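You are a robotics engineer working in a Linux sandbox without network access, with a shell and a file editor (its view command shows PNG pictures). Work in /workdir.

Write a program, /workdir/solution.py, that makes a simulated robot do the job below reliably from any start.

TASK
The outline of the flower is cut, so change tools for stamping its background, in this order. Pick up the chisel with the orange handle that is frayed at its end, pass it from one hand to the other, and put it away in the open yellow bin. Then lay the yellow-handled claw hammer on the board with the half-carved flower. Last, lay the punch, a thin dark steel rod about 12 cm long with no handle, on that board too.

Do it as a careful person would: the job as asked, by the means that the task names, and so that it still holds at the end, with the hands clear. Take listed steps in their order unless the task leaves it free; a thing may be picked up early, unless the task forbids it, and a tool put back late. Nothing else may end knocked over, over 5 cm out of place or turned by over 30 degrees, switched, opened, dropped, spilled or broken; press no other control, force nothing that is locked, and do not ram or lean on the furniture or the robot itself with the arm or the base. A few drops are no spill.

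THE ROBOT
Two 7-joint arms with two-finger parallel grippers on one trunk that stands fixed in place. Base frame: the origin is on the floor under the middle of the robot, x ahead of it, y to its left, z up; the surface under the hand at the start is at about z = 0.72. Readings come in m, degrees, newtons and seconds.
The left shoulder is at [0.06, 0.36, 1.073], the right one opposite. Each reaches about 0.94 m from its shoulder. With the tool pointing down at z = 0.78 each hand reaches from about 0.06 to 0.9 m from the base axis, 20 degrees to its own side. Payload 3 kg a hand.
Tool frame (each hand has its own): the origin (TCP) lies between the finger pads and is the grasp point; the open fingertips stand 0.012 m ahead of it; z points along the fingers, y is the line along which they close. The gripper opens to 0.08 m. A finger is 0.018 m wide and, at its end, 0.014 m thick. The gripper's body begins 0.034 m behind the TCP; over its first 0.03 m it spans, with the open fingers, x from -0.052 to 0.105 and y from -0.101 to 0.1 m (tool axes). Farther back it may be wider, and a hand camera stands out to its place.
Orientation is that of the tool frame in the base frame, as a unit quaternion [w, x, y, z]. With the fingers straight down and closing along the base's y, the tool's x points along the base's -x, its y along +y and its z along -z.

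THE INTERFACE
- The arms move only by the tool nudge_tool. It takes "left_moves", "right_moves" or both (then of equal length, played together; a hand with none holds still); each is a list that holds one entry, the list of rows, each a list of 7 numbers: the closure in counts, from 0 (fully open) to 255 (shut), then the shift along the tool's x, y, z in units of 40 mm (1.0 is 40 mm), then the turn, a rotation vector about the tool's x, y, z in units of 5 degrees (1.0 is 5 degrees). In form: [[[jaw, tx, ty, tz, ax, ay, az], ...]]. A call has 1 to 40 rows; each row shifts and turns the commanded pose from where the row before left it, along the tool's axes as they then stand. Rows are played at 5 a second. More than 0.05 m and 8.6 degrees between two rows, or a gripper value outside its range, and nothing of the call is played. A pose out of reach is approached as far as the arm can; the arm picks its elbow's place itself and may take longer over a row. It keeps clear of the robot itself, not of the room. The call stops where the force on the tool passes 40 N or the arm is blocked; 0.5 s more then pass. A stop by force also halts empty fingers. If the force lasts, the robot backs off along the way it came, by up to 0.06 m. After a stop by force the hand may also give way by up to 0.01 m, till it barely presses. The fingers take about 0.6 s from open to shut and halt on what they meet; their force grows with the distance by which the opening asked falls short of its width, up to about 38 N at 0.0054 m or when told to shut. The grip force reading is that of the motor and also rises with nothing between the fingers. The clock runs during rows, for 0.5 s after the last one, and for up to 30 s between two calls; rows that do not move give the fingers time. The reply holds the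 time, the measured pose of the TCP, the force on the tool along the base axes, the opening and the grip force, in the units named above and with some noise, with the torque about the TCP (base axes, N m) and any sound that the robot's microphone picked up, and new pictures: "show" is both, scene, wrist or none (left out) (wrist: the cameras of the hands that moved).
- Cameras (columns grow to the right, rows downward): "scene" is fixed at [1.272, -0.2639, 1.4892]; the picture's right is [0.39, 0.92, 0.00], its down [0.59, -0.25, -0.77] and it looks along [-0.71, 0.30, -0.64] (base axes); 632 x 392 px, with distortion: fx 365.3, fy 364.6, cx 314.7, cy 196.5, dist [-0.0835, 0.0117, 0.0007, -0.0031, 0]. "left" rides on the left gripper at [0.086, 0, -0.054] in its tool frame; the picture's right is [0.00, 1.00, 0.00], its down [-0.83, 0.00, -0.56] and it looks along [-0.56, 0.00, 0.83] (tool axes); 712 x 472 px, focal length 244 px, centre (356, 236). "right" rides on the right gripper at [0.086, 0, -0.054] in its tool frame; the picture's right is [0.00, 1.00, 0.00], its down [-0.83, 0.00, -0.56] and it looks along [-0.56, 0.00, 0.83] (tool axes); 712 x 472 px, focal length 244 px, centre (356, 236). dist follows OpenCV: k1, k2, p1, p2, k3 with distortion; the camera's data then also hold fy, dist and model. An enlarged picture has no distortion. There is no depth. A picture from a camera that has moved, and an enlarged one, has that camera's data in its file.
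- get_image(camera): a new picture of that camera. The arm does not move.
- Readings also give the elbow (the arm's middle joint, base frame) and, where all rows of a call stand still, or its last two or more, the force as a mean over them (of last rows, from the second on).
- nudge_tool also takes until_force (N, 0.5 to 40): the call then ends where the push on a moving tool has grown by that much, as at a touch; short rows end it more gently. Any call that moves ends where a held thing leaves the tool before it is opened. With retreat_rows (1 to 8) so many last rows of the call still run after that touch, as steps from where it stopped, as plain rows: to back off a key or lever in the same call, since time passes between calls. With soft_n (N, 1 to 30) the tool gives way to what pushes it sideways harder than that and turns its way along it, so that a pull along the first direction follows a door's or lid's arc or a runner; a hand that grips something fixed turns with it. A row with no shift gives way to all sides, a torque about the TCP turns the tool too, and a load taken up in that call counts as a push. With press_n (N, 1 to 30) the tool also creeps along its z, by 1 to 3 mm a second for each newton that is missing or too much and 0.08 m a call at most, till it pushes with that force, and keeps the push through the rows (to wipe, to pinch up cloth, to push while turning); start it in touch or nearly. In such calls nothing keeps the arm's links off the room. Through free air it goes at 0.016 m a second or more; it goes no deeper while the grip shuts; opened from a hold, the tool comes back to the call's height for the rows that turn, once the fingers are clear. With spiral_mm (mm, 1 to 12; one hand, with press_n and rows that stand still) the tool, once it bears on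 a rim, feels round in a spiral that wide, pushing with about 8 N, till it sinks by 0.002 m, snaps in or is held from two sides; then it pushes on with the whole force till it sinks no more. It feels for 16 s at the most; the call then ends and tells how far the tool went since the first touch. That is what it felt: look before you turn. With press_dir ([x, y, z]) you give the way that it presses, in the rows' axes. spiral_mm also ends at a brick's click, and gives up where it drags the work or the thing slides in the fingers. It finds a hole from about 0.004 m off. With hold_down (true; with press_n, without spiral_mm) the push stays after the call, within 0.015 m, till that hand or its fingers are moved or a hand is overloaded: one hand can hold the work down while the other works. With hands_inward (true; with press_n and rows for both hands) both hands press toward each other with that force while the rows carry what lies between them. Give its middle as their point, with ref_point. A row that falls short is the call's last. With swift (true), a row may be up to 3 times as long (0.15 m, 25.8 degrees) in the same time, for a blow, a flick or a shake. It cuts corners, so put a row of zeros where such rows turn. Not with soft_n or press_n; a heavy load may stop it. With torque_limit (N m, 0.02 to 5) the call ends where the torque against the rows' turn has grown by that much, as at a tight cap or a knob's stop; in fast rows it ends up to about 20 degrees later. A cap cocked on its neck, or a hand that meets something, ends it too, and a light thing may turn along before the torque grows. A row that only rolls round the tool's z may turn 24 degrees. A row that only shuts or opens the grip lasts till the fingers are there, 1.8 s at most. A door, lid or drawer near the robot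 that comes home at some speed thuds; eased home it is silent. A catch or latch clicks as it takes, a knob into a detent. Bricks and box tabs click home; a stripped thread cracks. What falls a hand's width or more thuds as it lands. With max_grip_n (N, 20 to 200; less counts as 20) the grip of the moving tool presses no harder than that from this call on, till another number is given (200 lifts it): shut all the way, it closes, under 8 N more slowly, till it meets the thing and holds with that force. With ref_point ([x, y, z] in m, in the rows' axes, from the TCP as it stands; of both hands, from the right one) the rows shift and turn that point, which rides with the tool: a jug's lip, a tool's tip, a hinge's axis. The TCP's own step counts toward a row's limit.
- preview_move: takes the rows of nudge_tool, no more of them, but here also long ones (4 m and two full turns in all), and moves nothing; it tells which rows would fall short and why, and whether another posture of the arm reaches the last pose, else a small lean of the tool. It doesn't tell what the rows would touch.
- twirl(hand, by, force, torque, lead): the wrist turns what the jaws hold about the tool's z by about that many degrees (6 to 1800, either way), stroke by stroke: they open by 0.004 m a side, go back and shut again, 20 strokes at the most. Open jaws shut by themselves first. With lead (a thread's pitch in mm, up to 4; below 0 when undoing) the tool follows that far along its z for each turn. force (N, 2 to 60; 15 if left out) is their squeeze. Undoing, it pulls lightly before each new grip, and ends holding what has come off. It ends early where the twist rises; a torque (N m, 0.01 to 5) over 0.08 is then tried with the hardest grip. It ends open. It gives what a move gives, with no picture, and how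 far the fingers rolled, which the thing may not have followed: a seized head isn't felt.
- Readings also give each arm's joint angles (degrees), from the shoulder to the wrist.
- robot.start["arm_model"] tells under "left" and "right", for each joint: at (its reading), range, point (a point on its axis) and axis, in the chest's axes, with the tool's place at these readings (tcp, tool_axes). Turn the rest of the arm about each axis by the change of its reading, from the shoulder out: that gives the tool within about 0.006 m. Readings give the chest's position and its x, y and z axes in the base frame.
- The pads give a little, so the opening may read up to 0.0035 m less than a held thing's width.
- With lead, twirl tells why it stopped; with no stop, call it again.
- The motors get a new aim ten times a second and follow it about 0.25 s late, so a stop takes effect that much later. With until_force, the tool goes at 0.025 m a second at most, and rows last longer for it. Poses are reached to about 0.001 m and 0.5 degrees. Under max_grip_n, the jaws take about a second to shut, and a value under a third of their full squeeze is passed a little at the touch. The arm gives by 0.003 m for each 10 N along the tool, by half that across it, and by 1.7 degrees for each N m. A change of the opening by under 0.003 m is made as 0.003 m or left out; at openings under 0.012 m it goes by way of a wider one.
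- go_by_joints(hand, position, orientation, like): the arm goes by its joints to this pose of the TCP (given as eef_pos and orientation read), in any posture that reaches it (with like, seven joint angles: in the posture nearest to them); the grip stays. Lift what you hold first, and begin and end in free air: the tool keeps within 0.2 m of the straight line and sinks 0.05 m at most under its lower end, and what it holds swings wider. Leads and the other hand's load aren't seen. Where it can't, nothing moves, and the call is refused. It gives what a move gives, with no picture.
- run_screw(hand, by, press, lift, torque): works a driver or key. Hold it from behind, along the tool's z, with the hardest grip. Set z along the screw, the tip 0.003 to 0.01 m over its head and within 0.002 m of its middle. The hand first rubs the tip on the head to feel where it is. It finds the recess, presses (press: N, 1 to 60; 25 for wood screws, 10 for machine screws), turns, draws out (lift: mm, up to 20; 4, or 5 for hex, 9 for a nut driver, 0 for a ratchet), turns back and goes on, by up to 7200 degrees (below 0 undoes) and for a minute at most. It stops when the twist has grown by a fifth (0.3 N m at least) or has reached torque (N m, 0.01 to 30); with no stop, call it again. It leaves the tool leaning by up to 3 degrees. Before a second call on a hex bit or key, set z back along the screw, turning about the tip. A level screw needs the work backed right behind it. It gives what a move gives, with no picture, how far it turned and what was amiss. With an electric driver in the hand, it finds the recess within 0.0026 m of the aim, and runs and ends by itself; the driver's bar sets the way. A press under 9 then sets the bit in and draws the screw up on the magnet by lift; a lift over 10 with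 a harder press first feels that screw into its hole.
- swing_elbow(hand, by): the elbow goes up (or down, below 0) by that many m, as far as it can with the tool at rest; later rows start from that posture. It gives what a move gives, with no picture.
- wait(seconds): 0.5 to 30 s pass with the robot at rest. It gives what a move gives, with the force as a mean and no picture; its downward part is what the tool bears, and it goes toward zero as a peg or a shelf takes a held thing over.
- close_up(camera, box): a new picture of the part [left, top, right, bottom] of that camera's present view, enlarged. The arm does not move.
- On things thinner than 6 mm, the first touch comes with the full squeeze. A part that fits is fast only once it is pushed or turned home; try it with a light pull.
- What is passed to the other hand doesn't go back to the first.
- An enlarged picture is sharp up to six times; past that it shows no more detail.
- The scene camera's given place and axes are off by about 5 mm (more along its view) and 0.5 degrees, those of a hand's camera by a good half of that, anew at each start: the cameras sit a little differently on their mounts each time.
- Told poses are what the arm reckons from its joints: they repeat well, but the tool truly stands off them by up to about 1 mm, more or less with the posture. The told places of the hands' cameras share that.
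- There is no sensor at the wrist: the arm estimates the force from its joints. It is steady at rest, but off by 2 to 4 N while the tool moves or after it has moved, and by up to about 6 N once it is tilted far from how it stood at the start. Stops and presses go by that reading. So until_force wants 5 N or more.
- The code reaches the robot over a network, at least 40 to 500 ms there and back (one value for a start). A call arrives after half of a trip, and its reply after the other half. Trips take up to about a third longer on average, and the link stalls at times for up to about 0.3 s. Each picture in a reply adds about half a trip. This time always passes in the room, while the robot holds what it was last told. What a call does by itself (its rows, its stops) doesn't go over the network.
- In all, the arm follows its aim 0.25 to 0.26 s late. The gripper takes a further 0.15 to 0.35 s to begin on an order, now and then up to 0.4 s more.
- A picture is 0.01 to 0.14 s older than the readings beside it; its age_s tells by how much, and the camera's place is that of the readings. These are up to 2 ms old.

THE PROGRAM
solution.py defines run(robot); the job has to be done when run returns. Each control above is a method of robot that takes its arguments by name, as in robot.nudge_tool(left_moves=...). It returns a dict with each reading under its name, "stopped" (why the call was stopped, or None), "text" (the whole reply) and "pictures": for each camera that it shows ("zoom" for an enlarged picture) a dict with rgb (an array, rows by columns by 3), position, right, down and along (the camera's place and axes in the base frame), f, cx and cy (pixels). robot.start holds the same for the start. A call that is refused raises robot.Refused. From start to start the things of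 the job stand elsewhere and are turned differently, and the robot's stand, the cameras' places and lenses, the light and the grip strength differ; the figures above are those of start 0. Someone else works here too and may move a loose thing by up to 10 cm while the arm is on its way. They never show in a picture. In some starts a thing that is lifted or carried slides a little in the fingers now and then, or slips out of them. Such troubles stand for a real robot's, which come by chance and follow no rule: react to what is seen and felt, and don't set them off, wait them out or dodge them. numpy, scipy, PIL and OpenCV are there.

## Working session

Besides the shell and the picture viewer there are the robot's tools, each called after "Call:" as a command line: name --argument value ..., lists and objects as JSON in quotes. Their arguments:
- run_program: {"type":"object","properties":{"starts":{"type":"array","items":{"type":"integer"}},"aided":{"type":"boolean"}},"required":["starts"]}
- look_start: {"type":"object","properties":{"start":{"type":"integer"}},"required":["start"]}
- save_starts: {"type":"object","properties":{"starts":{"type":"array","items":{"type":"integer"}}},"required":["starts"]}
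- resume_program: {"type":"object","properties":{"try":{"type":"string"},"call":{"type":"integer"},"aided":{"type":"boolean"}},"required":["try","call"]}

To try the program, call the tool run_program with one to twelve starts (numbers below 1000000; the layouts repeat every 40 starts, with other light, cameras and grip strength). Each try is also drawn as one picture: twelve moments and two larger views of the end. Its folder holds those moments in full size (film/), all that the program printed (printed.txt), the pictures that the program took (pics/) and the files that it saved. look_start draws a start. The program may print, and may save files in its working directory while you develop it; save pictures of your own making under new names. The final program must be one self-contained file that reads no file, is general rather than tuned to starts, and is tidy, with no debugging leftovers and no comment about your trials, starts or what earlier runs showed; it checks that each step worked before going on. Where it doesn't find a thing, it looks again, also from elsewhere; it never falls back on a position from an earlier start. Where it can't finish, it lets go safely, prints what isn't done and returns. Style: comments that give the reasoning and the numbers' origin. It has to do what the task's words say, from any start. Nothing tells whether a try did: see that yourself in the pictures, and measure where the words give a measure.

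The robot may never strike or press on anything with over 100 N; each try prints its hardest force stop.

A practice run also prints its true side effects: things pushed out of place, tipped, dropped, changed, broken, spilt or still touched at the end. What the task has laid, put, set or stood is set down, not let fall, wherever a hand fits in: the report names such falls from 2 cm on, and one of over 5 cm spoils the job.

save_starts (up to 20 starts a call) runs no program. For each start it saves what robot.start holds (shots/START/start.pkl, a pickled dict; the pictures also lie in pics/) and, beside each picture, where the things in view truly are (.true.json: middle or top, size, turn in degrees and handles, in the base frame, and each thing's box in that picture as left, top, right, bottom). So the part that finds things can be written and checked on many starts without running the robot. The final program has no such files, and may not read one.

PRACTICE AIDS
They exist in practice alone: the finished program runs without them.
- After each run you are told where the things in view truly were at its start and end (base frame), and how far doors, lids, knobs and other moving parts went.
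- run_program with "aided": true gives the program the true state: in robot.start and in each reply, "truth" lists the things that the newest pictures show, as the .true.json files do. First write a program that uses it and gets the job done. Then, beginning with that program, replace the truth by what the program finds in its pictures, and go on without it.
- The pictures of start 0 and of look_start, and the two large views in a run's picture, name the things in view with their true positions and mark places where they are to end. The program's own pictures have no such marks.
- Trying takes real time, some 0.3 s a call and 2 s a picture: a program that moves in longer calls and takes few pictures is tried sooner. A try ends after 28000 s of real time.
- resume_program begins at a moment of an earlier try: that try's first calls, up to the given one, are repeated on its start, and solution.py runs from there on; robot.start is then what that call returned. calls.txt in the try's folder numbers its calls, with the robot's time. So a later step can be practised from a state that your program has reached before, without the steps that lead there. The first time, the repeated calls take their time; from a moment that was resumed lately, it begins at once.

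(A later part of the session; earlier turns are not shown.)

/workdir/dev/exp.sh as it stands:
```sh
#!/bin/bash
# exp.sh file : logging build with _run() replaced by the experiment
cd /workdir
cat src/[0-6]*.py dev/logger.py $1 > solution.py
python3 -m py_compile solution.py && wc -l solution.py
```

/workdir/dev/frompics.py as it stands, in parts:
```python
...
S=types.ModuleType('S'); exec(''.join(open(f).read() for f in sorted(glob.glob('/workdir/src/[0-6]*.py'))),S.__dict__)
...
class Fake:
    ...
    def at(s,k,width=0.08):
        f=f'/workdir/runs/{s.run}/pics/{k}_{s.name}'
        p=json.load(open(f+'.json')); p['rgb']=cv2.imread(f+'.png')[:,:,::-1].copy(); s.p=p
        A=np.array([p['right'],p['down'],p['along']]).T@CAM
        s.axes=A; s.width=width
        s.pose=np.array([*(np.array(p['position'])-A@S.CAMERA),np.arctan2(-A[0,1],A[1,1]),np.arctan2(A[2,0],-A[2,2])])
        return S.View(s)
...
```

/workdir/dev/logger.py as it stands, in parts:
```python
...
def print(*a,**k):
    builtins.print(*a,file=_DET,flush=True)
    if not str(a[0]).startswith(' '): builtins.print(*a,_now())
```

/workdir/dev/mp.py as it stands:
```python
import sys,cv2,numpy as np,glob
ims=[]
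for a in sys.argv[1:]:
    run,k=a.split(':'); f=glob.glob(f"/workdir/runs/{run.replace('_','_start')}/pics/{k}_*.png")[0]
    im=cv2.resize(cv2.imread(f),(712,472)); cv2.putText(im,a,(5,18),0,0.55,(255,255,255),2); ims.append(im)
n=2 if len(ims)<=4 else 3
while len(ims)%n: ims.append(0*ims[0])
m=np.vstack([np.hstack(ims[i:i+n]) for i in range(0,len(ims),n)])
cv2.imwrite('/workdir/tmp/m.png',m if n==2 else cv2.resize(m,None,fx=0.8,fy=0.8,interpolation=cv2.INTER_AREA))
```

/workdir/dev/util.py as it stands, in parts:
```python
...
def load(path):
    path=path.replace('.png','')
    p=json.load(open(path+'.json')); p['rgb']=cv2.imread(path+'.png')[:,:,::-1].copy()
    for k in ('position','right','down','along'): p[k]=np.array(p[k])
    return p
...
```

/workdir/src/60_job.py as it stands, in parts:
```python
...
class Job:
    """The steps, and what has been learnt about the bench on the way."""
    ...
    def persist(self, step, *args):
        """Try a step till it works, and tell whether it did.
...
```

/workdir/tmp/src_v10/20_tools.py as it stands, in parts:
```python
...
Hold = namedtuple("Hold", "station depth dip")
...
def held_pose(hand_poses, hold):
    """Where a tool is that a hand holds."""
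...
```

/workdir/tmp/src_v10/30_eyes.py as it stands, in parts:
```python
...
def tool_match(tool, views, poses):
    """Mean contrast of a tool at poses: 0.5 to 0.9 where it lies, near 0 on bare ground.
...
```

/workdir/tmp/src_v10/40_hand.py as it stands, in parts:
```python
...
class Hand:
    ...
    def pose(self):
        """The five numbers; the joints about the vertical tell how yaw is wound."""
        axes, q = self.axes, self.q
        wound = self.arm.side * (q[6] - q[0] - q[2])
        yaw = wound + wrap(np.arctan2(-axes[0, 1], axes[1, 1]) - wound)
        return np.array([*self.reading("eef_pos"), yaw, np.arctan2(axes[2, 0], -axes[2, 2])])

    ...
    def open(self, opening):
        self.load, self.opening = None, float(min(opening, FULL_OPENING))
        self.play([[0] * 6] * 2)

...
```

View /workdir/tmp/a.png

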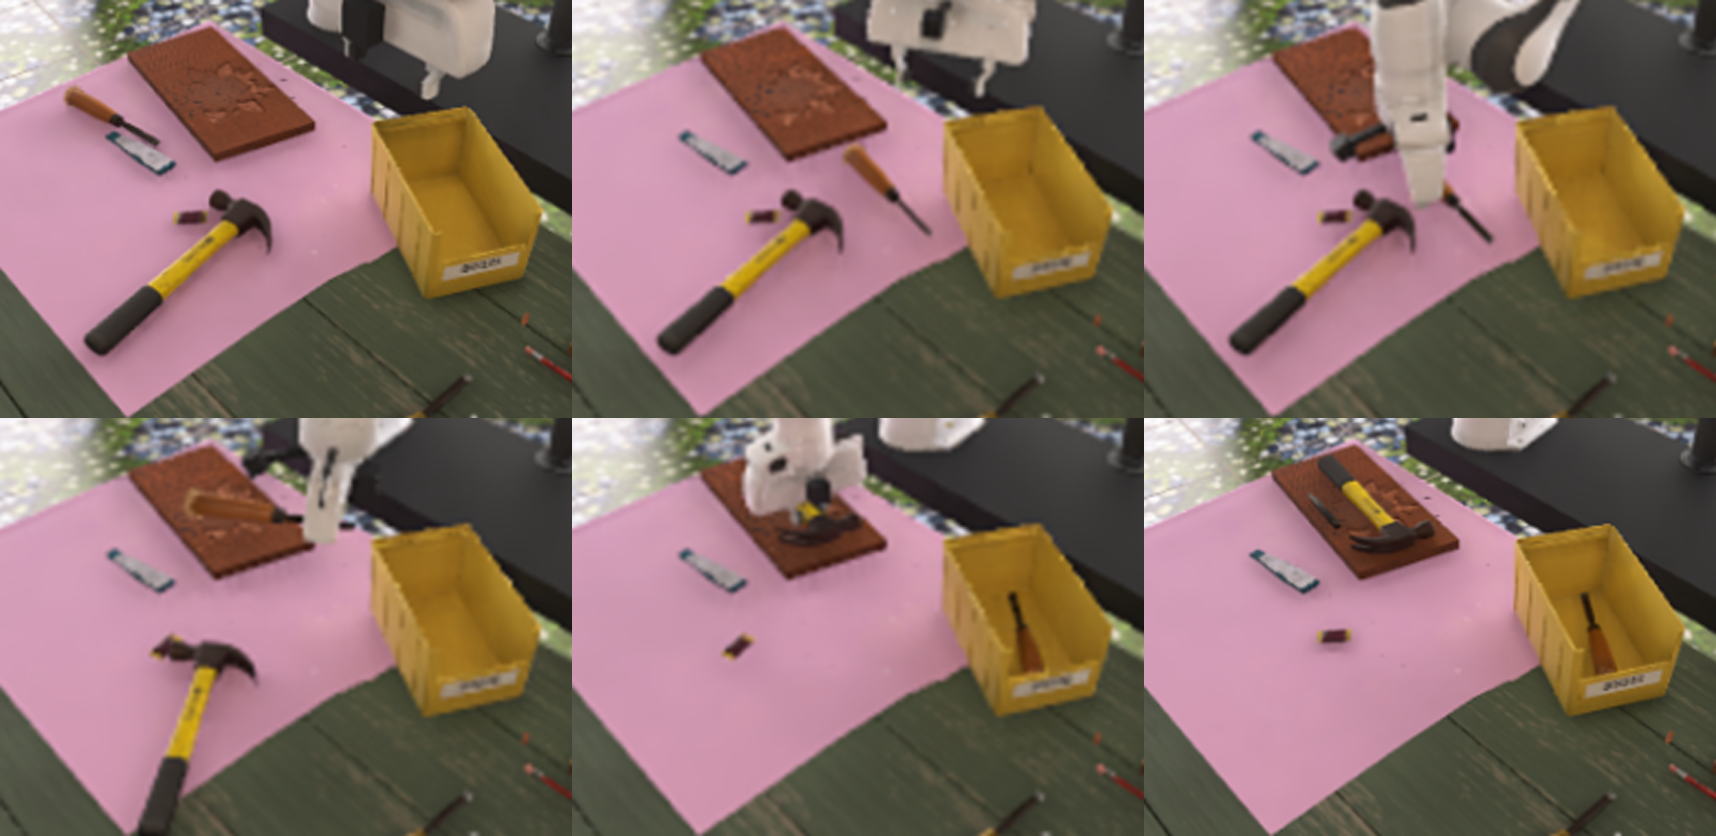

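View /workdir/tmp/m.png

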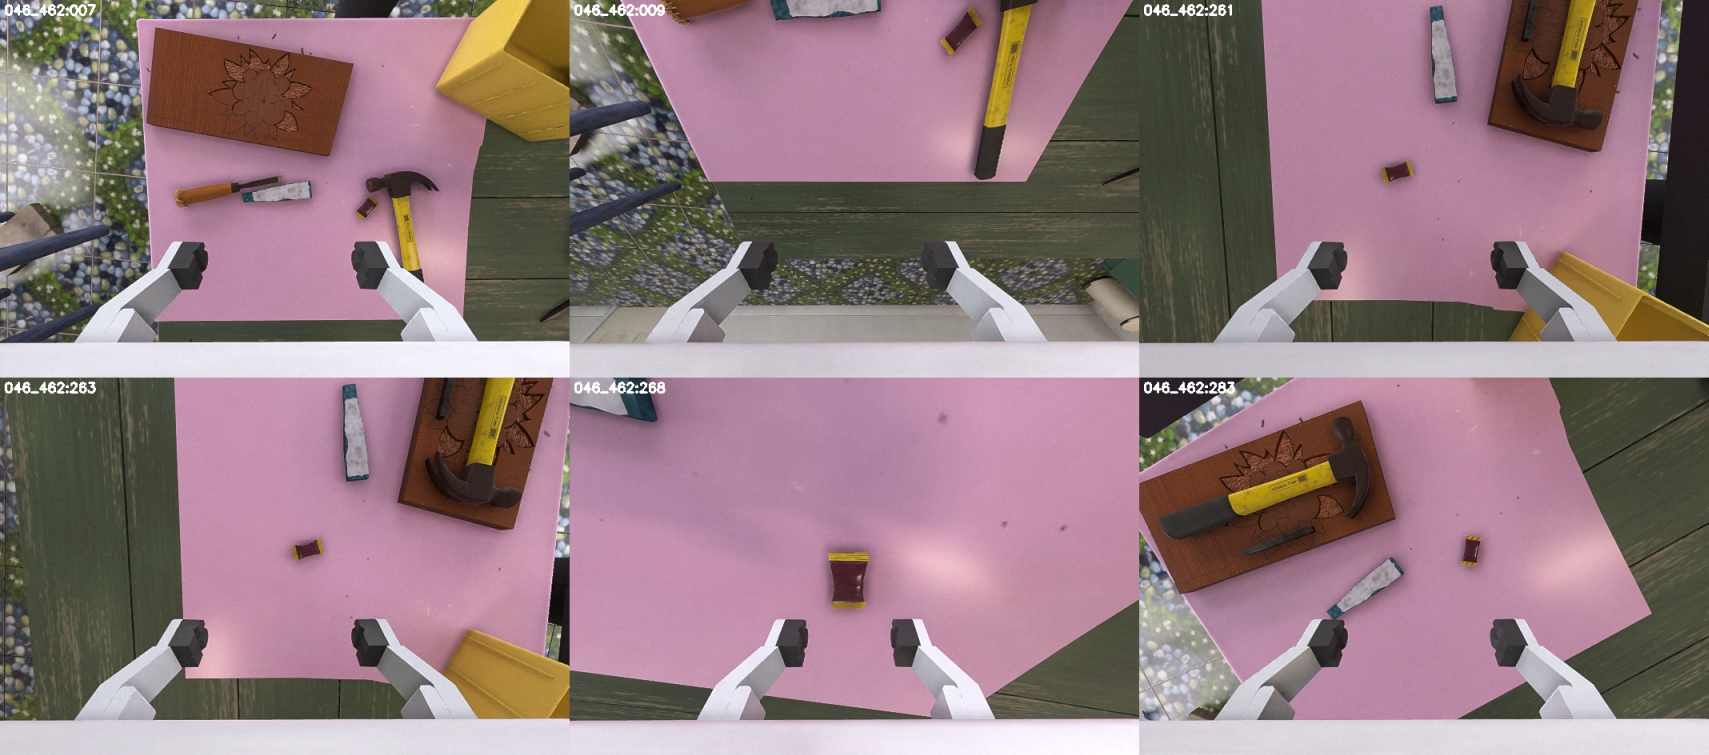

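```bash
cd /workdir && cat dev/logger.py | head -80; tail -12 runs/046_start462/calls.txt; python3 dev/mp.py 046_462:050 046_462:065 046_462:084 046_462:090 046_462:104 046_462:119 046_462:126 046_462:134 046_462:143
```

```text
# ---- development logging ----
import pickle, sys, time
NAMES={'chisel':'flat chisel with the frayed handle','hammer':'claw hammer','punch':'matting punch','bin':'offcut bin','board':'half-carved flower board','sweet':'wrapped sweet'}
_LOG=[]; _T={}; _JOB=[]
np.set_printoptions(precision=3,suppress=True,linewidth=200)
def _note(r):
    for t in r.get('truth') or []:
        old=_T.get(t['name'])
        if old and np.linalg.norm(np.array(old['centre'])-t['centre'])>0.004 and not any(h.load and NAMES[h.load.name]==t['name'] for h in _JOB[0].hands) and 'pink' not in t['name'] and 'chip' not in t['name']:
            print('   MOVED',t['name'],old['centre'],old.get('yaw'),'->',t['centre'],t.get('yaw'),t.get('tilt'))
        _T[t['name']]=t
def _now(): return 't=%.0f'%_JOB[0].hands[0].readings['time_s']
def _true(n):
    t=_T.get(NAMES[n])
    if not t: return None
    y=(t['yaw']-90*(n in('hammer','bin')))*DEG; c=np.array(t['centre'][:2])
    return np.array([*(c-0.005*across(y)*(n=='hammer')),y])
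def _err(n,p):
    t=_true(n)
    return '' if t is None else 'err %s'%np.round(np.r_[to_local(p,t)*1000,wrap(p[2]-t[2],np.pi if n in('board','punch','sweet') else 2*np.pi)/DEG],1)
def _picture(h):
    r=h.robot.get_image(camera=h.name); _note(r); p=dict(r['pictures'][h.name]); hands=_JOB[0].hands
    for g in hands:
        if g.load and NAMES[g.load.name] in _T:
            t=_T[NAMES[g.load.name]]; e=held_pose(g.pose,g.hold)
            print('   inhand',g.name,g.load.name,'off',g.axes.T@(np.array(t['centre'])-e[:3]),'tilt',t['tilt'],'exp',round(abs(wrap(e[4],np.pi))/DEG),'w',g.width,_now())
    p['rgb']=cv2.imencode('.png',p['rgb'])[1]
    f=sys._getframe(2); why=[]
    while f and len(why)<3: why.append(f.f_code.co_name); f=f.f_back
    _LOG.append(dict(cam=h.name,pic=p,truth=dict(_T),seen=[t['name'] for t in r.get('truth') or []],hands=[dict(q=g.q,pose=g.pose,width=g.width,load=g.load and g.load.name,hold=g.hold and tuple(g.hold)) for g in hands],why='<'.join(why),bin=_JOB[0].plan.bin,board=_JOB[0].plan.board))
    return r['pictures'][h.name]
Hand.picture=_picture
def _wrap(owner,name,say):
    fn=owner[name] if isinstance(owner,dict) else getattr(owner,name)
    def new(*a,**k):
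        out=fn(*a,**k)
        text=say(out,*a,**k)
        if text: print(' ',name,text,_now(),'pic',len(_LOG)-1)
        return out
    owner.__setitem__(name,new) if isinstance(owner,dict) else setattr(owner,name,new)
_G=globals()
for _n in ('find_box','follow_box'): _wrap(_G,_n,lambda o,box,views,old=None:f"{box.name} {o} {'' if o is None else _err(box.name,o)}")
_wrap(_G,'tool_fits',lambda o,tool,views,s:len(views)>1 and tool.name+' '+' | '.join('%s dip %.0f s%.2f f%.2f'%(f.where[:3],f.where[4]/DEG,f.score,np.fmax.reduce([firmness(tool,v,f.where) for v in views])) for f in o[:3:2])+' '+_err(tool.name,place_of(o[0].where))+' true z %s'%(_T.get(NAMES[tool.name]) or {'centre':[0]})['centre'][-1])
def _conf(o,tool,view,pose):
    f=refine(tool,[view],pose)
    return f"{tool.name} {'OK' if o is not None else 'NO'} s{np.nanmean(tool_contrasts(tool,view,f.where[None])):.2f} shown {np.isfinite(tool_contrasts(tool,view,f.where[None])).mean():.2f} d {np.round(to_local(f.where,place_of(pose))*1000,1)} {wrap(f.where[3]-pose[3])/DEG:.1f} {_err(tool.name,place_of(f.where))}"
_wrap(_G,'confirm',_conf)
_wrap(_G,'station_by_butt',lambda o,h:'%.3f -> %.3f'%(h.hold.station,o.station))
_wrap(_G,'dip_by_handle',lambda o,h,v:'%.0f -> %.0f'%(h.hold.dip/DEG,o.dip/DEG))
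_wrap(Job,'hover',lambda g,*a:'None' if g is None else f"{g.hand.name} {g.pose[:3]} yaw {g.pose[3]/DEG:.0f} pitch {g.pose[4]/DEG:.0f} cost {g.cost:.1f} "+(f"st {g.hold.station} depth {g.hold.depth:.4f} open {g.opening:.3f}" if isinstance(g,Grip) else f"DRAG {g.closing} {g.shift}"))
_wrap(Hand,'shut',lambda o,h,**k:f"{h.name} {o}")
_wrap(Hand,'feel',lambda o,h,*way,**k:f"{h.name} {o} dz {h.pose[2]-way[-1][2]:.4f} z {h.pose[2]:.4f} F {h.reading('force')} {k}")
_wrap(Hand,'play',lambda o,h,rows,**k:o and not k and f"{h.name} STOPPED {o[:150]}")
_wrap(Job,'look_at_board',lambda o,s:' '.join(f"{t.name} margin {board_margin(t,p,s.plan.board):.3f}" for t,p in s.laid.items()))
_init=Job.__init__
def _new_init(s,robot):
    _init(s,robot); _JOB.append(s); _note(robot.start)
Job.__init__=_new_init
_run=run
def run(robot):
    t0=time.time()
    try: _run(robot)
    finally:
        print('real',round(time.time()-t0),'cpu',round(time.process_time()),_now())
        pickle.dump(dict(log=_LOG,start={k:v for k,v in robot.start.items() if k!='pictures'}),open('log.pkl','wb'))
# the details go to a file, so that only setbacks are shown
import builtins
_DET=open('detail.txt','w')
def print(*a,**k):
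    builtins.print(*a,file=_DET,flush=True)
    if not str(a[0]).startswith(' '): builtins.print(*a,_now())
237 609.3 s nudge_tool
238 612.1 s nudge_tool
239 615.1 s nudge_tool
240 618.3 s nudge_tool
241 619.7 s nudge_tool
242 621.1 s nudge_tool
243 623.1 s nudge_tool
244 624.5 s nudge_tool
245 624.6 s get_image
246 626.1 s nudge_tool
247 626.2 s get_image
248 633.1 s nudge_tool
```

View /workdir/tmp/m.png

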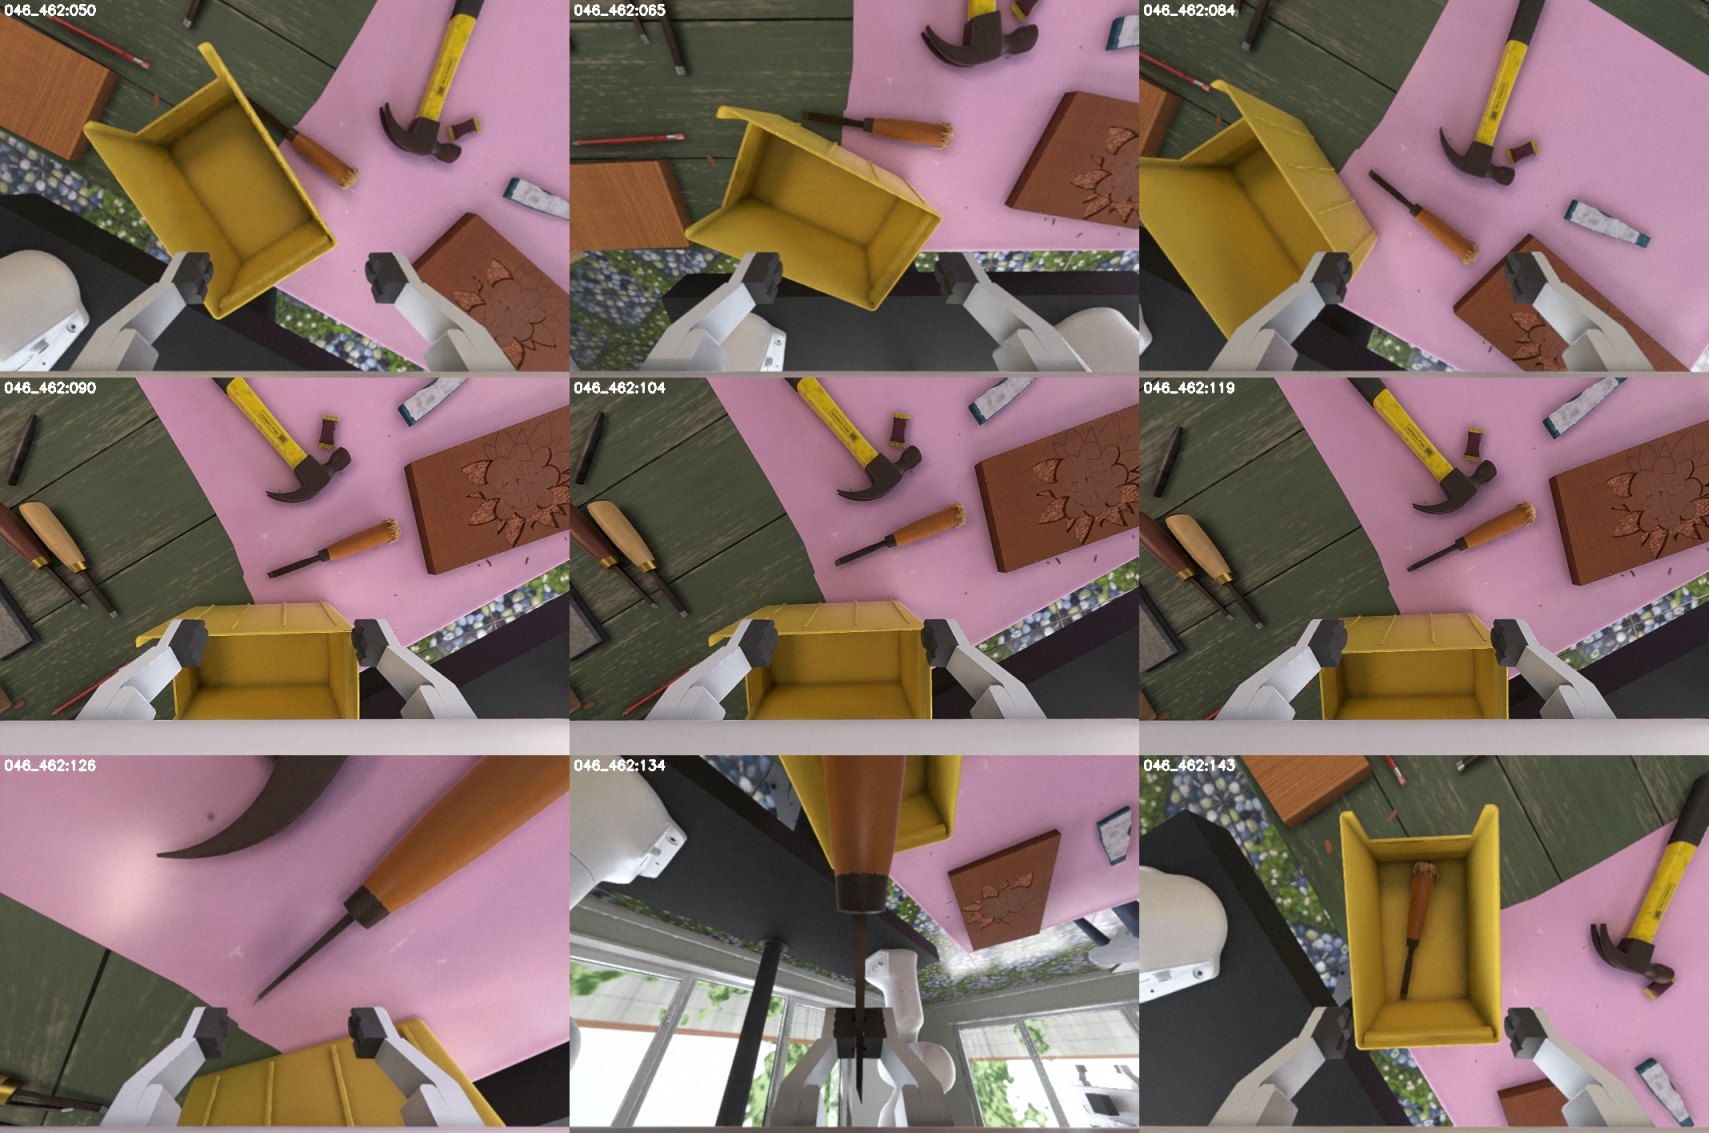

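Call:
save_starts --starts '[462]'

```text
shots/462: start.pkl, pics/000_scene.true.json, pics/000_right.true.json, pics/000_left.true.json
```

```bash
cd /workdir && python3 - <<'E'
import json,glob
for f in glob.glob('shots/462/pics/*true.json'):
    d=json.load(open(f))
    d=d if isinstance(d,list) else d.get('things',d)
    for t in d:
        if 'sweet' in t['name']: print(f,t)
E
cat > tmp/xt.py <<'E'
def _run(robot):
    r = robot.get_image(camera='right')
    for t in r['truth']:
        if 'sweet' in t['name']: print(t)
E
dev/exp.sh tmp/xt.py
```

```text
2050 solution.py
```

Call:
resume_program --try "runs/046_start462" --call 247 --aided true

```text
start 462: the program crashed; ended at 626 s after 1 calls; force stops 0; side effects: sweet was pushed out of place; chisel was dropped, not set down; flat chisel with the frayed handle was let fall 5 cm into its place; picture: runs/048_start462/film.png
truly, at the start (base frame, m): flat chisel with the frayed handle middle [0.578, -0.375, 0.734], turned 101.0 degrees; offcut bin middle [0.373, 0.166, 0.783], turned 153.0 degrees; claw hammer middle [0.697, -0.009, 0.734], turned 102.0 degrees; half-carved flower board middle [0.397, -0.335, 0.729], turned 81.0 degrees; matting punch middle [0.839, 0.333, 0.725], turned -56.0 degrees; gouge middle [0.646, 0.353, 0.732], turned -179.0 degrees; wood chip middle [0.42, 0.345, 0.721], turned -161.0 degrees; narrow chisel middle [0.681, 0.401, 0.732], turned -174.0 degrees; folded sanding pad middle [0.588, -0.269, 0.724]; pink table cover middle [0.491, -0.275, 0.699], its own corners [[0.868, -0.553, 0.595], [0.868, 0.12, 0.72], [0.247, 0.108, 0.595], [0.213, -0.585, 0.56]], 76% lying open
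truly, at the end (base frame, m): flat chisel with the frayed handle middle [0.356, 0.167, 0.736], turned -130.0 degrees; offcut bin middle [0.373, 0.164, 0.783], turned 152.0 degrees; claw hammer middle [0.404, -0.322, 0.752], turned -11.0 degrees; half-carved flower board middle [0.397, -0.334, 0.729], turned 81.0 degrees; matting punch middle [0.459, -0.351, 0.743], turned -100.0 degrees; folded sanding pad middle [0.588, -0.269, 0.724]; wrapped sweet middle [0.622, -0.097, 0.726], turned -38.0 degrees; pink table cover middle [0.492, -0.275, 0.699], its own corners [[0.867, -0.553, 0.595], [0.868, 0.12, 0.72], [0.247, 0.108, 0.595], [0.212, -0.584, 0.56]], 76% lying open; practice blank middle [0.345, 0.55, 0.729], turned 92.0 degrees; wood chip middle [0.495, 0.59, 0.721], turned 95.0 degrees; wooden mallet middle [0.65, 0.655, 0.75], turned -178.0 degrees; pencil middle [0.455, 0.46, 0.724], turned 93.0 degrees; diamond honing plate middle [0.67, 0.525, 0.728], turned -180.0 degrees
Traceback (most recent call last):
  File "solution.py", line 2037, in run
    try: _run(robot)
         ~~~~^^^^^^^
  File "solution.py", line 2050, in _run
    if 'sweet' in t['name']: print(t)
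                             ~~~~~^^^
  File "solution.py", line 2046, in print
    if not str(a[0]).startswith(' '): builtins.print(*a,_now())
                                                        ~~~~^^
  File "solution.py", line 1987, in _now
    def _now(): return 't=%.0f'%_JOB[0].hands[0].readings['time_s']
                                ~~~~^^^
IndexError: list index out of range

During handling of the above exception, another exception occurred:

Traceback (most recent call last):
  File "solution.py", line 2039, in run
    print('real',round(time.time()-t0),'cpu',round(time.process_time()),_now())
                                                                        ~~~~^^
  File "solution.py", line 1987, in _now
    def _now(): return 't=%.0f'%_JOB[0].hands[0].readings['time_s']
                                ~~~~^^^
IndexError: list index out of range
```

```bash
cd /workdir && python3 - <<'E'
import json,glob,collections
seen=collections.defaultdict(set)
for f in glob.glob('shots/*/pics/*true.json'):
    d=json.load(open(f))
    d=d if isinstance(d,list) else d.get('things',d)
    for t in d:
        if 'sweet' in t['name']: seen[int(f.split('/')[1])%40].add((round(t['centre'][0],2),round(t['centre'][1],2),round(t['yaw'])))
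for k in sorted(seen): print(k,seen[k])
E
grep -n "def clutter_around" -A48 src/30_eyes.py; grep -n "def dip_by_handle" -A32 src/30_eyes.py
cat > tmp/x462.py <<'E'
def _run(robot):
    job = Job(robot)
    job.persist(job.survey)
    job.taker = job.hands[0]
    job.persist(job.stow_chisel)
    job.persist(job.clear_hands)
E
dev/exp.sh tmp/x462.py; sed -n 78,100p runs/046_start462/calls.txt
```

```text
0 {(0.72, 0.0, 140)}
2 {(0.72, -0.05, 140)}
4 {(0.67, -0.05, 140)}
6 {(0.62, 0.0, 140)}
7 {(0.72, -0.1, 140)}
13 {(0.77, -0.05, 140)}
17 {(0.62, 0.0, 140)}
24 {(0.82, 0.0, 140)}
29 {(0.62, -0.1, 140)}
30 {(0.62, -0.1, 140)}
35 {(0.77, 0.0, 140)}
423:def clutter_around(view, tool, pose):
424-    """A function that tells, from 0 to 1, whether other things lie at low points near a tool.
425-
426-    The bare ground's colour is the median over 0.18 m, which also follows a cloth.
427-    What differs from it is averaged over a fingertip, so that grain and chips fade.
428-    """
429-    step, count = 0.003, 200
430-    corner = pose[:2] - step * count / 2
431-    spots = corner + step * grid(np.arange(count), np.arange(count))
432-    colours = view.sample(view.colour, np.column_stack([spots, np.full(len(spots), pose[2])]))
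433-    colours = np.where(np.isnan(colours), np.nanmedian(colours, 0), colours)
434-    colours = colours.reshape(count, count, 3)
435-    # OpenCV takes medians that wide only of bytes.
436-    ground = cv2.medianBlur(np.clip(35 * (colours + 1), 0, 255).astype(np.uint8), 61) / 35 - 1
437-    differs = unlike(colours, ground) ** 2
438-    for (x, y, _), radius in zip(points_on(pose, tool.spheres), tool.spheres[:, 2]):
439-        differs.flat[np.hypot(*(spots - [x, y]).T) < radius + 0.006] = 0
440-    clutter = np.clip(2 * cv2.blur(differs, (7, 7)) - 0.5, 0, 1)
441-
442-    def at(points):
443-        cells = np.clip(np.round((points[..., :2] - corner) / step), 0, count - 1).astype(int)
444-        return clutter[cells[..., 0], cells[..., 1]] * (points[..., 2] < CARRY)
445-    return at
446-
447-
448-# -- the chisel in a hand, seen by that hand's camera --
449-
450-BUTT = Rod((-0.089, 0), (-0.07, 0), (0.0165, 0.0155), "butt")
451-
452-
453-def station_by_butt(hand):
454-    """The hold on the handle, with the station that the frayed end's outline shows."""
455-    stations = hand.hold.station + np.linspace(-0.03, 0.03, 61)
456-    poses = held_pose(hand.pose, hand.hold._replace(station=stations))
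457-    contrasts = np.nan_to_num(rod_contrasts(View(hand), BUTT, poses))
458-    scores = np.minimum(contrasts[:, :-4].mean(1), contrasts[:, -4:-2].mean(1))
459-    seen = hand.hold._replace(station=stations[scores.argmax()])
460-    return seen if scores.max() > 0.3 else hand.hold
461-
462-
463-def dip_by_handle(hand, view):
464-    """The hold on the blade, with the dip to which the handle has swung down."""
465-    dips = np.linspace(-89, 21, 56) * DEG
466-    scores = tool_match(CHISEL, [view], held_pose(hand.pose, hand.hold._replace(dip=dips)))
467-    seen = hand.hold._replace(dip=dips[scores.argmax()])
468-    return seen if scores.max() > 0.3 else hand.hold
469-
470-
463:def dip_by_handle(hand, view):
464-    """The hold on the blade, with the dip to which the handle has swung down."""
465-    dips = np.linspace(-89, 21, 56) * DEG
466-    scores = tool_match(CHISEL, [view], held_pose(hand.pose, hand.hold._replace(dip=dips)))
467-    seen = hand.hold._replace(dip=dips[scores.argmax()])
468-    return seen if scores.max() > 0.3 else hand.hold
469-
470-
2052 solution.py
78 223.6 s nudge_tool
79 226.8 s nudge_tool
80 228.1 s nudge_tool
81 230.4 s nudge_tool
82 230.6 s get_image
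83 232.2 s nudge_tool
84 232.3 s get_image
85 244.4 s nudge_tool
86 250.3 s nudge_tool
87 254.5 s nudge_tool
88 256.2 s nudge_tool
89 258.3 s nudge_tool
90 259.3 s nudge_tool
91 260.3 s nudge_tool
92 263.6 s nudge_tool
93 264.8 s nudge_tool
94 267.2 s nudge_tool
95 267.3 s get_image
96 268.7 s nudge_tool
97 268.8 s get_image
98 282.5 s nudge_tool
99 284.0 s nudge_tool
100 288.4 s nudge_tool
```

Call:
resume_program --try "runs/046_start462" --call 95 --aided true

```text
start 462: the program ran to its end; ended at 402 s after 50 calls; force stops 0; side effects: none; picture: runs/049_start462/film.png
truly, at the start (base frame, m): flat chisel with the frayed handle middle [0.578, -0.375, 0.734], turned 101.0 degrees; offcut bin middle [0.373, 0.166, 0.783], turned 153.0 degrees; claw hammer middle [0.697, -0.009, 0.734], turned 102.0 degrees; half-carved flower board middle [0.397, -0.335, 0.729], turned 81.0 degrees; matting punch middle [0.839, 0.333, 0.725], turned -56.0 degrees; gouge middle [0.646, 0.353, 0.732], turned -179.0 degrees; wood chip middle [0.42, 0.345, 0.721], turned -161.0 degrees; narrow chisel middle [0.681, 0.401, 0.732], turned -174.0 degrees; folded sanding pad middle [0.588, -0.269, 0.724]; pink table cover middle [0.491, -0.275, 0.699], its own corners [[0.868, -0.553, 0.595], [0.868, 0.12, 0.72], [0.247, 0.108, 0.595], [0.213, -0.585, 0.56]], 76% lying open
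truly, at the end (base frame, m): flat chisel with the frayed handle middle [0.368, 0.166, 0.736], turned -143.0 degrees; offcut bin middle [0.382, 0.169, 0.783], turned 152.0 degrees; claw hammer middle [0.699, -0.005, 0.734], turned 103.0 degrees; half-carved flower board middle [0.397, -0.335, 0.729], turned 81.0 degrees; matting punch middle [0.839, 0.333, 0.725], turned -56.0 degrees; practice blank middle [0.345, 0.55, 0.729], turned 92.0 degrees; wooden mallet middle [0.65, 0.655, 0.75], turned -178.0 degrees; pencil middle [0.455, 0.46, 0.724], turned 93.0 degrees; diamond honing plate middle [0.67, 0.525, 0.728], turned -180.0 degrees
Once more: the chisel slipped out of the fingers. t=355
Once more: the fingers missed the chisel. t=383
real 237 cpu 59 t=402 t=402
```

```bash
cd /workdir && cut -c1-230 runs/049_start462/detail.txt; cat dev/frompics.py
```

```text
  find_box bin [0.356 0.159 1.063] err [-13.7  12.2  -1.1] t=284 pic 3
  find_box board [ 0.394 -0.335  1.392] err [-0.   3.2 -1.3] t=284 pic 3
  tool_fits chisel [ 0.495 -0.013  0.734] dip 3 s0.52 f0.71 | [ 0.484 -0.11   0.734] dip 3 s0.31 f0.61 err [1.4 0.1 0. ] true z 0.734 t=318 pic 5
  hover left [0.5   0.066 0.735] yaw -254 pitch 5 cost 9.5 st 0.078 depth 0.0052 open 0.043 t=332 pic 5
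  confirm chisel OK s0.58 shown 0.59 d [-3.2  1.3] 0.3 err [-1.8  1.4  0.3] t=332 pic 6
  confirm chisel OK s0.61 shown 0.56 d [ 0.1 -1. ] -1.6 err [-1.7  0.4 -1.3] t=334 pic 7
  feel left False dz 0.0004 z 0.7351 F [-0.8 -1.5 -0.4] {'creep': 0.005} t=338 pic 7
  shut left 0.0034 t=339 pic 7
   MOVED claw hammer [0.697, -0.009, 0.734] 102.0 -> [0.699, -0.005, 0.734] 103.0 1
   inhand left chisel off [-0.     0.002  0.   ] tilt 90 exp 3 w 0.0034 t=342
  dip_by_handle -2 -> -7 t=342 pic 8
   inhand left chisel off [-0.007  0.001  0.019] tilt 91 exp 31 w 0.0034 t=349
  dip_by_handle -7 -> -7 t=349 pic 9
  follow_box bin [0.374 0.168 0.997] err [ 3.1 -1.2 -2.9] t=349 pic 9
   inhand left chisel off [-0.006  0.     0.019] tilt 91 exp 31 w 0.0034 t=351
  dip_by_handle -7 -> -21 t=351 pic 10
  follow_box bin [0.375 0.169 0.977] err [ 4.7 -2.2 -4. ] t=351 pic 10
Once more: the chisel slipped out of the fingers.
   MOVED flat chisel with the frayed handle [0.363, 0.159, 0.999] -140.0 -> [0.31, 0.119, 0.802] -161.0 131
   MOVED offcut bin [0.371, 0.166, 0.783] 150.0 -> [0.369, 0.162, 0.783] 149.0 0
  tool_fits chisel [0.312 0.118 0.789] dip -35 s0.61 f0.74 | [0.366 0.145 0.828] dip -76 s0.24 f0.76 err [-1.3  1.2  0.7] true z 0.802 t=361 pic 12
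  follow_box bin [0.37  0.164 1.01 ] err [ 2.2  0.3 -1.1] t=361 pic 12
  hover left [0.25  0.096 0.837] yaw -150 pitch 33 cost 7.6 st 0.078 depth 0.0030 open 0.048 t=374 pic 12
  confirm chisel OK s0.58 shown 1.00 d [-10.2   0.1] -0.8 err [-11.4   1.2  -0.1] t=374 pic 13
  confirm chisel OK s0.57 shown 1.00 d [-11.9  -0.2] -1.3 err [-13.2   0.8  -0.7] t=376 pic 14
  feel left False dz -0.0002 z 0.8365 F [-2.1  0.7 -4.2] {'creep': 0.005} t=380 pic 14
  shut left 0.0 t=382 pic 14
Once more: the fingers missed the chisel.
   MOVED flat chisel with the frayed handle [0.31, 0.119, 0.802] -161.0 -> [0.368, 0.166, 0.736] -143.0 158
   MOVED offcut bin [0.369, 0.162, 0.783] 149.0 -> [0.382, 0.169, 0.783] 152.0 0
  tool_fits chisel [0.372 0.167 0.738] dip 3 s0.70 f0.83 | [0.363 0.137 0.819] dip -61 s0.27 f0.16 err [-3.5  1.4  0.5] true z 0.736 t=389 pic 16
  follow_box bin [0.38  0.171 1.085] err [1.  2.6 0.1] t=389 pic 16
real 237 cpu 59 t=402
import sys,json,glob,pickle,cv2,numpy as np
sys.path.insert(0,'/workdir/tmp')
import types
S=types.ModuleType('S'); exec(''.join(open(f).read() for f in sorted(glob.glob('/workdir/src/[0-6]*.py'))),S.__dict__)
np.set_printoptions(precision=3,suppress=True,linewidth=200)
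CAM=np.array([[0,1,0],[-0.829,0,-0.559],[-0.559,0,0.829]])
class Fake:
    def __init__(s,run,name): s.run,s.name,s.mount,s.cast=run,name,None,None
    def at(s,k,width=0.08):
        f=f'/workdir/runs/{s.run}/pics/{k}_{s.name}'
        p=json.load(open(f+'.json')); p['rgb']=cv2.imread(f+'.png')[:,:,::-1].copy(); s.p=p
        A=np.array([p['right'],p['down'],p['along']]).T@CAM
        s.axes=A; s.width=width
        s.pose=np.array([*(np.array(p['position'])-A@S.CAMERA),np.arctan2(-A[0,1],A[1,1]),np.arctan2(A[2,0],-A[2,2])])
        return S.View(s)
    def picture(s): return s.p
```

```bash
cd /workdir && cat > tmp/o462.py <<'E'
exec(open('/workdir/dev/frompics.py').read())
DEG=S.DEG
h=Fake('046_start462','left')
for k in ('124','126','132','134','143'):
    v=h.at(k,0.0034 if k in('132','134') else 0.08)
    print(k,h.pose[:3],h.pose[3:]/DEG)
    if k in ('132','134'):
        dips=np.linspace(-89,21,56)*DEG
        for depth in (0.003,0.0052):
          for st in (0.07,0.078):
            hold=S.Hold(st,depth,0)
            sc=S.tool_match(S.CHISEL,[v],S.held_pose(h.pose,hold._replace(dip=dips)))
            print('  ',depth,st,round(dips[sc.argmax()]/DEG),sc.max().round(2),np.round(sc[30:],2))
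E
python3 tmp/o462.py; sed -n 100,122p runs/046_start462/calls.txt; python3 dev/mp.py 046_462:124 046_462:126 046_462:132 046_462:134
```

```text
124 [0.498 0.06  0.826] [127.52    4.915]
126 [0.497 0.059 0.776] [127.537   4.907]
132 [0.498 0.06  0.95 ] [127.467   4.71 ]
   0.003 0.07 -3 0.32 [0.09 0.1  0.11 0.11 0.09 0.15 0.17 0.18 0.2  0.28 0.28 0.28 0.32 0.32 0.3  0.3  0.31 0.3  0.26 0.27 0.21 0.2  0.2  0.19 0.22 0.17]
   0.003 0.078 5 0.31 [0.08 0.13 0.17 0.16 0.18 0.2  0.27 0.29 0.3  0.27 0.29 0.26 0.26 0.24 0.3  0.3  0.29 0.31 0.25 0.26 0.19 0.21 0.18 0.2  0.15 0.2 ]
   0.0052 0.07 -3 0.32 [0.07 0.07 0.09 0.1  0.11 0.09 0.15 0.19 0.23 0.27 0.31 0.32 0.3  0.32 0.31 0.29 0.29 0.28 0.25 0.22 0.21 0.19 0.21 0.19 0.19 0.22]
   0.0052 0.078 -11 0.3 [0.13 0.15 0.18 0.2  0.22 0.21 0.26 0.28 0.3  0.3  0.29 0.3  0.27 0.23 0.25 0.28 0.29 0.25 0.25 0.21 0.23 0.22 0.19 0.21 0.17 0.16]
134 [0.326 0.126 1.06 ] [-134.643  -24.518]
   0.003 0.07 -23 0.29 [0.24 0.25 0.28 0.29 0.26 0.25 0.28 0.24 0.24 0.22 0.19 0.2  0.22 0.18 0.18 0.18 0.14 0.14 0.15 0.15 0.14 0.17 0.16 0.14 0.19 0.21]
   0.003 0.078 -11 0.28 [0.23 0.23 0.24 0.27 0.27 0.26 0.27 0.26 0.27 0.28 0.27 0.28 0.21 0.24 0.21 0.18 0.19 0.18 0.15 0.16 0.18 0.18 0.16 0.16 0.17 0.2 ]
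   0.0052 0.07 -15 0.27 [0.23 0.23 0.25 0.26 0.25 0.23 0.25 0.27 0.25 0.26 0.25 0.18 0.21 0.23 0.16 0.17 0.18 0.14 0.12 0.15 0.17 0.19 0.21 0.15 0.15 0.19]
   0.0052 0.078 -15 0.29 [0.19 0.23 0.23 0.26 0.27 0.27 0.29 0.29 0.29 0.26 0.28 0.25 0.27 0.22 0.22 0.2  0.17 0.18 0.22 0.18 0.2  0.21 0.18 0.16 0.15 0.17]
143 [0.351 0.121 0.951] [-120.042   29.662]
100 288.4 s nudge_tool
101 288.6 s get_image
102 289.9 s nudge_tool
103 290.0 s get_image
104 292.4 s nudge_tool
105 294.1 s nudge_tool
106 296.1 s nudge_tool
107 298.5 s nudge_tool
108 298.6 s get_image
109 305.0 s nudge_tool
110 305.1 s get_image
111 306.7 s nudge_tool
112 316.6 s nudge_tool
113 318.4 s nudge_tool
114 319.8 s nudge_tool
115 321.2 s nudge_tool
116 323.8 s nudge_tool
117 325.4 s nudge_tool
118 325.5 s get_image
119 327.1 s nudge_tool
120 327.2 s get_image
121 340.4 s nudge_tool
122 345.8 s nudge_tool
```

View /workdir/tmp/m.png

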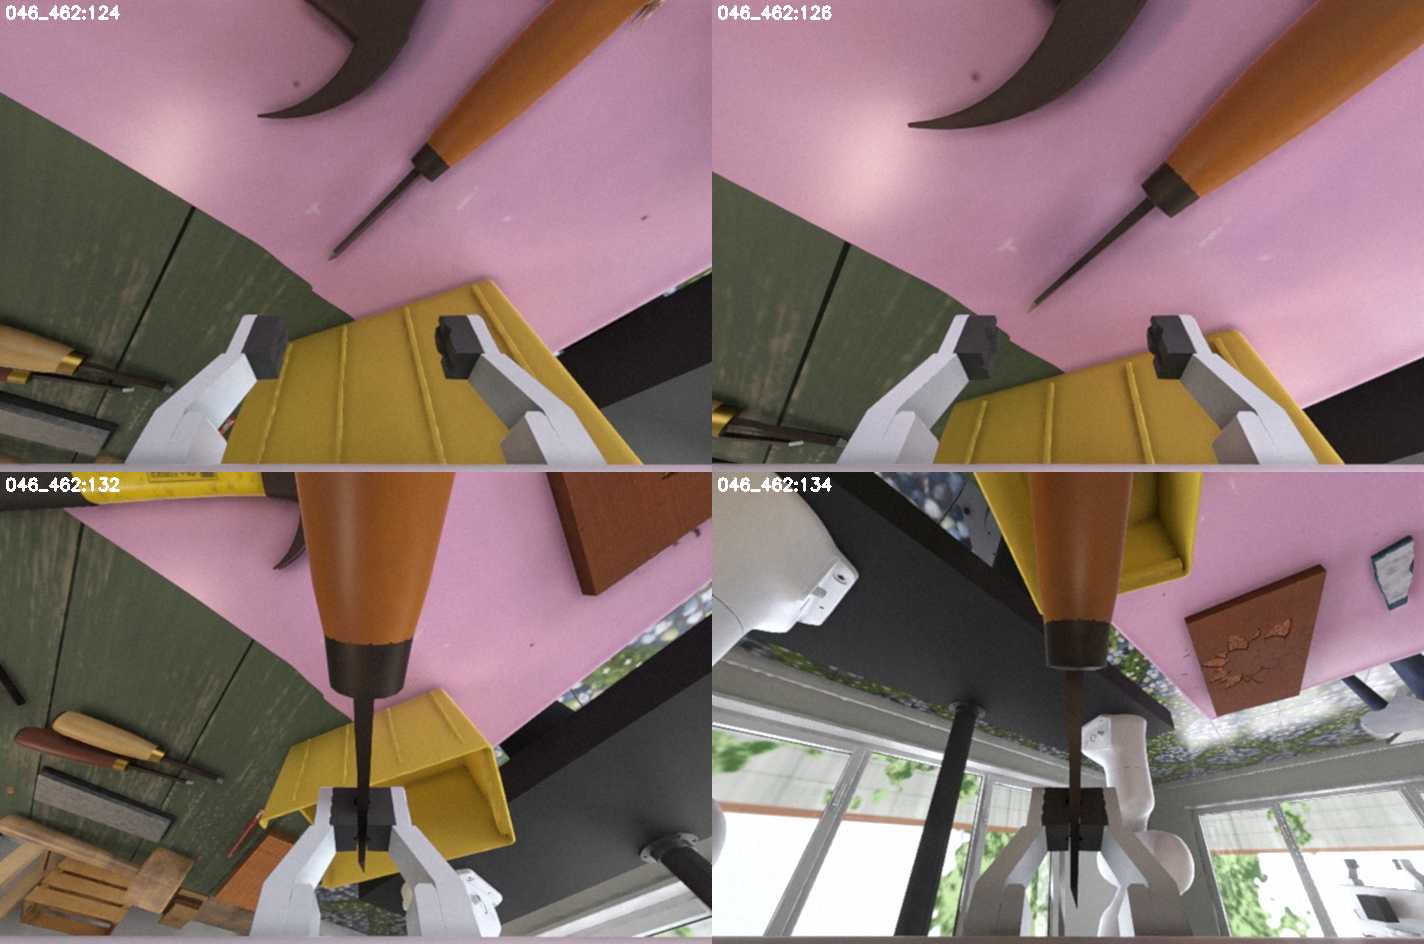

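```bash
cd /workdir && cat > solution.py <<'E'
def run(robot):
    r = robot.get_image(camera='left')
    print({k: v for k, v in r.items() if k.startswith('left')}, robot.start.get('stopped'))
    for t in r['truth']:
        if 'frayed' in t['name']: print(t)
E
sed -n 108,118p runs/046_start462/calls.txt
```

```text
108 298.6 s get_image
109 305.0 s nudge_tool
110 305.1 s get_image
111 306.7 s nudge_tool
112 316.6 s nudge_tool
113 318.4 s nudge_tool
114 319.8 s nudge_tool
115 321.2 s nudge_tool
116 323.8 s nudge_tool
117 325.4 s nudge_tool
118 325.5 s get_image
```

Call:
resume_program --try "runs/046_start462" --call 114 --aided true

```text
start 462: the program ran to its end; ended at 314 s after 1 calls; force stops 2, the hardest at 60 N; side effects: sweet was pushed out of place; offcut bin is still touched; picture: runs/050_start462/film.png
truly, at the start (base frame, m): flat chisel with the frayed handle middle [0.578, -0.375, 0.734], turned 101.0 degrees; offcut bin middle [0.373, 0.166, 0.783], turned 153.0 degrees; claw hammer middle [0.697, -0.009, 0.734], turned 102.0 degrees; half-carved flower board middle [0.397, -0.335, 0.729], turned 81.0 degrees; matting punch middle [0.839, 0.333, 0.725], turned -56.0 degrees; gouge middle [0.646, 0.353, 0.732], turned -179.0 degrees; wood chip middle [0.42, 0.345, 0.721], turned -161.0 degrees; narrow chisel middle [0.681, 0.401, 0.732], turned -174.0 degrees; folded sanding pad middle [0.588, -0.269, 0.724]; pink table cover middle [0.491, -0.275, 0.699], its own corners [[0.868, -0.553, 0.595], [0.868, 0.12, 0.72], [0.247, 0.108, 0.595], [0.213, -0.585, 0.56]], 76% lying open
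truly, at the end (base frame, m): flat chisel with the frayed handle middle [0.531, 0.005, 0.734], turned 123.0 degrees; offcut bin middle [0.375, 0.165, 0.783], turned 153.0 degrees; claw hammer middle [0.73, 0.055, 0.734], turned 129.0 degrees; half-carved flower board middle [0.397, -0.334, 0.729], turned 80.0 degrees; matting punch middle [0.839, 0.333, 0.725], turned -56.0 degrees; pencil middle [0.455, 0.46, 0.724], turned 93.0 degrees; wrapped sweet middle [0.66, -0.102, 0.726], turned 16.0 degrees; gouge middle [0.646, 0.353, 0.732], turned -179.0 degrees; pink table cover middle [0.492, -0.275, 0.699], its own corners [[0.867, -0.553, 0.595], [0.868, 0.12, 0.72], [0.247, 0.108, 0.595], [0.212, -0.584, 0.56]], 76% lying open; practice blank middle [0.345, 0.55, 0.729], turned 92.0 degrees
{} None
{'name': 'flat chisel with the frayed handle', 'centre': [0.531, 0.005, 0.734], 'size': [0.211, 0.038, 0.038], 'yaw': 123.0, 'tilt': 72, 'foot_top_z': [0.705, 0.764]}
```

```bash
cd /workdir && cat runs/050_start462/calls.txt | tail -22; ls -la runs/046_start462 runs/050_start462; cat > solution.py <<'E'
def run(robot):
    print({k: v for k, v in robot.start.items() if k.startswith('left')}, robot.start.get('stopped'))
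    r = robot.get_image(camera='left')
    for t in r['truth']:
        if 'frayed' in t['name']: print(t)
E
```

```text
94 267.2 s nudge_tool
95 267.3 s get_image
96 268.7 s nudge_tool
97 268.8 s get_image
98 282.5 s nudge_tool
99 284.0 s nudge_tool
100 288.4 s nudge_tool
101 288.6 s get_image
102 289.9 s nudge_tool
103 290.0 s get_image
104 292.4 s nudge_tool
105 294.1 s nudge_tool
106 296.1 s nudge_tool
107 297.4 s nudge_tool
108 297.4 s get_image
109 303.8 s nudge_tool
110 303.9 s get_image
111 305.5 s nudge_tool
112 310.9 s nudge_tool
113 312.4 s nudge_tool
114 313.8 s nudge_tool
115 314.0 s get_image
runs/046_start462:
total 2052
drwxr-xr-x   4 agent agent    4096 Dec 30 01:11 .
drwxr-xr-x 235 agent agent   12288 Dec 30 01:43 ..
-rw-r--r--   1 agent agent    5473 Jan  1  1970 calls.txt
drwxr-xr-x   2 agent agent    4096 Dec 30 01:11 film
-rw-r--r--   1 agent agent 1962945 Jan  1  1970 film.png
drwxr-xr-x   2 agent agent    4096 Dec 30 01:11 pics
-rw-r--r--   1 agent agent     488 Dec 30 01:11 printed.txt
-rw-r--r--   1 agent agent   95277 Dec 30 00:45 solution.py

runs/050_start462:
total 1612
drwxr-xr-x   4 agent agent    4096 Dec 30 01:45 .
drwxr-xr-x 235 agent agent   12288 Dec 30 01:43 ..
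-rw-r--r--   1 agent agent    2461 Jan  1  1970 calls.txt
drwxr-xr-x   2 agent agent    4096 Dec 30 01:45 film
-rw-r--r--   1 agent agent 1612476 Jan  1  1970 film.png
drwxr-xr-x   2 agent agent    4096 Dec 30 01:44 pics
-rw-r--r--   1 agent agent     175 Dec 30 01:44 printed.txt
-rw-r--r--   1 agent agent     215 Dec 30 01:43 solution.py
```

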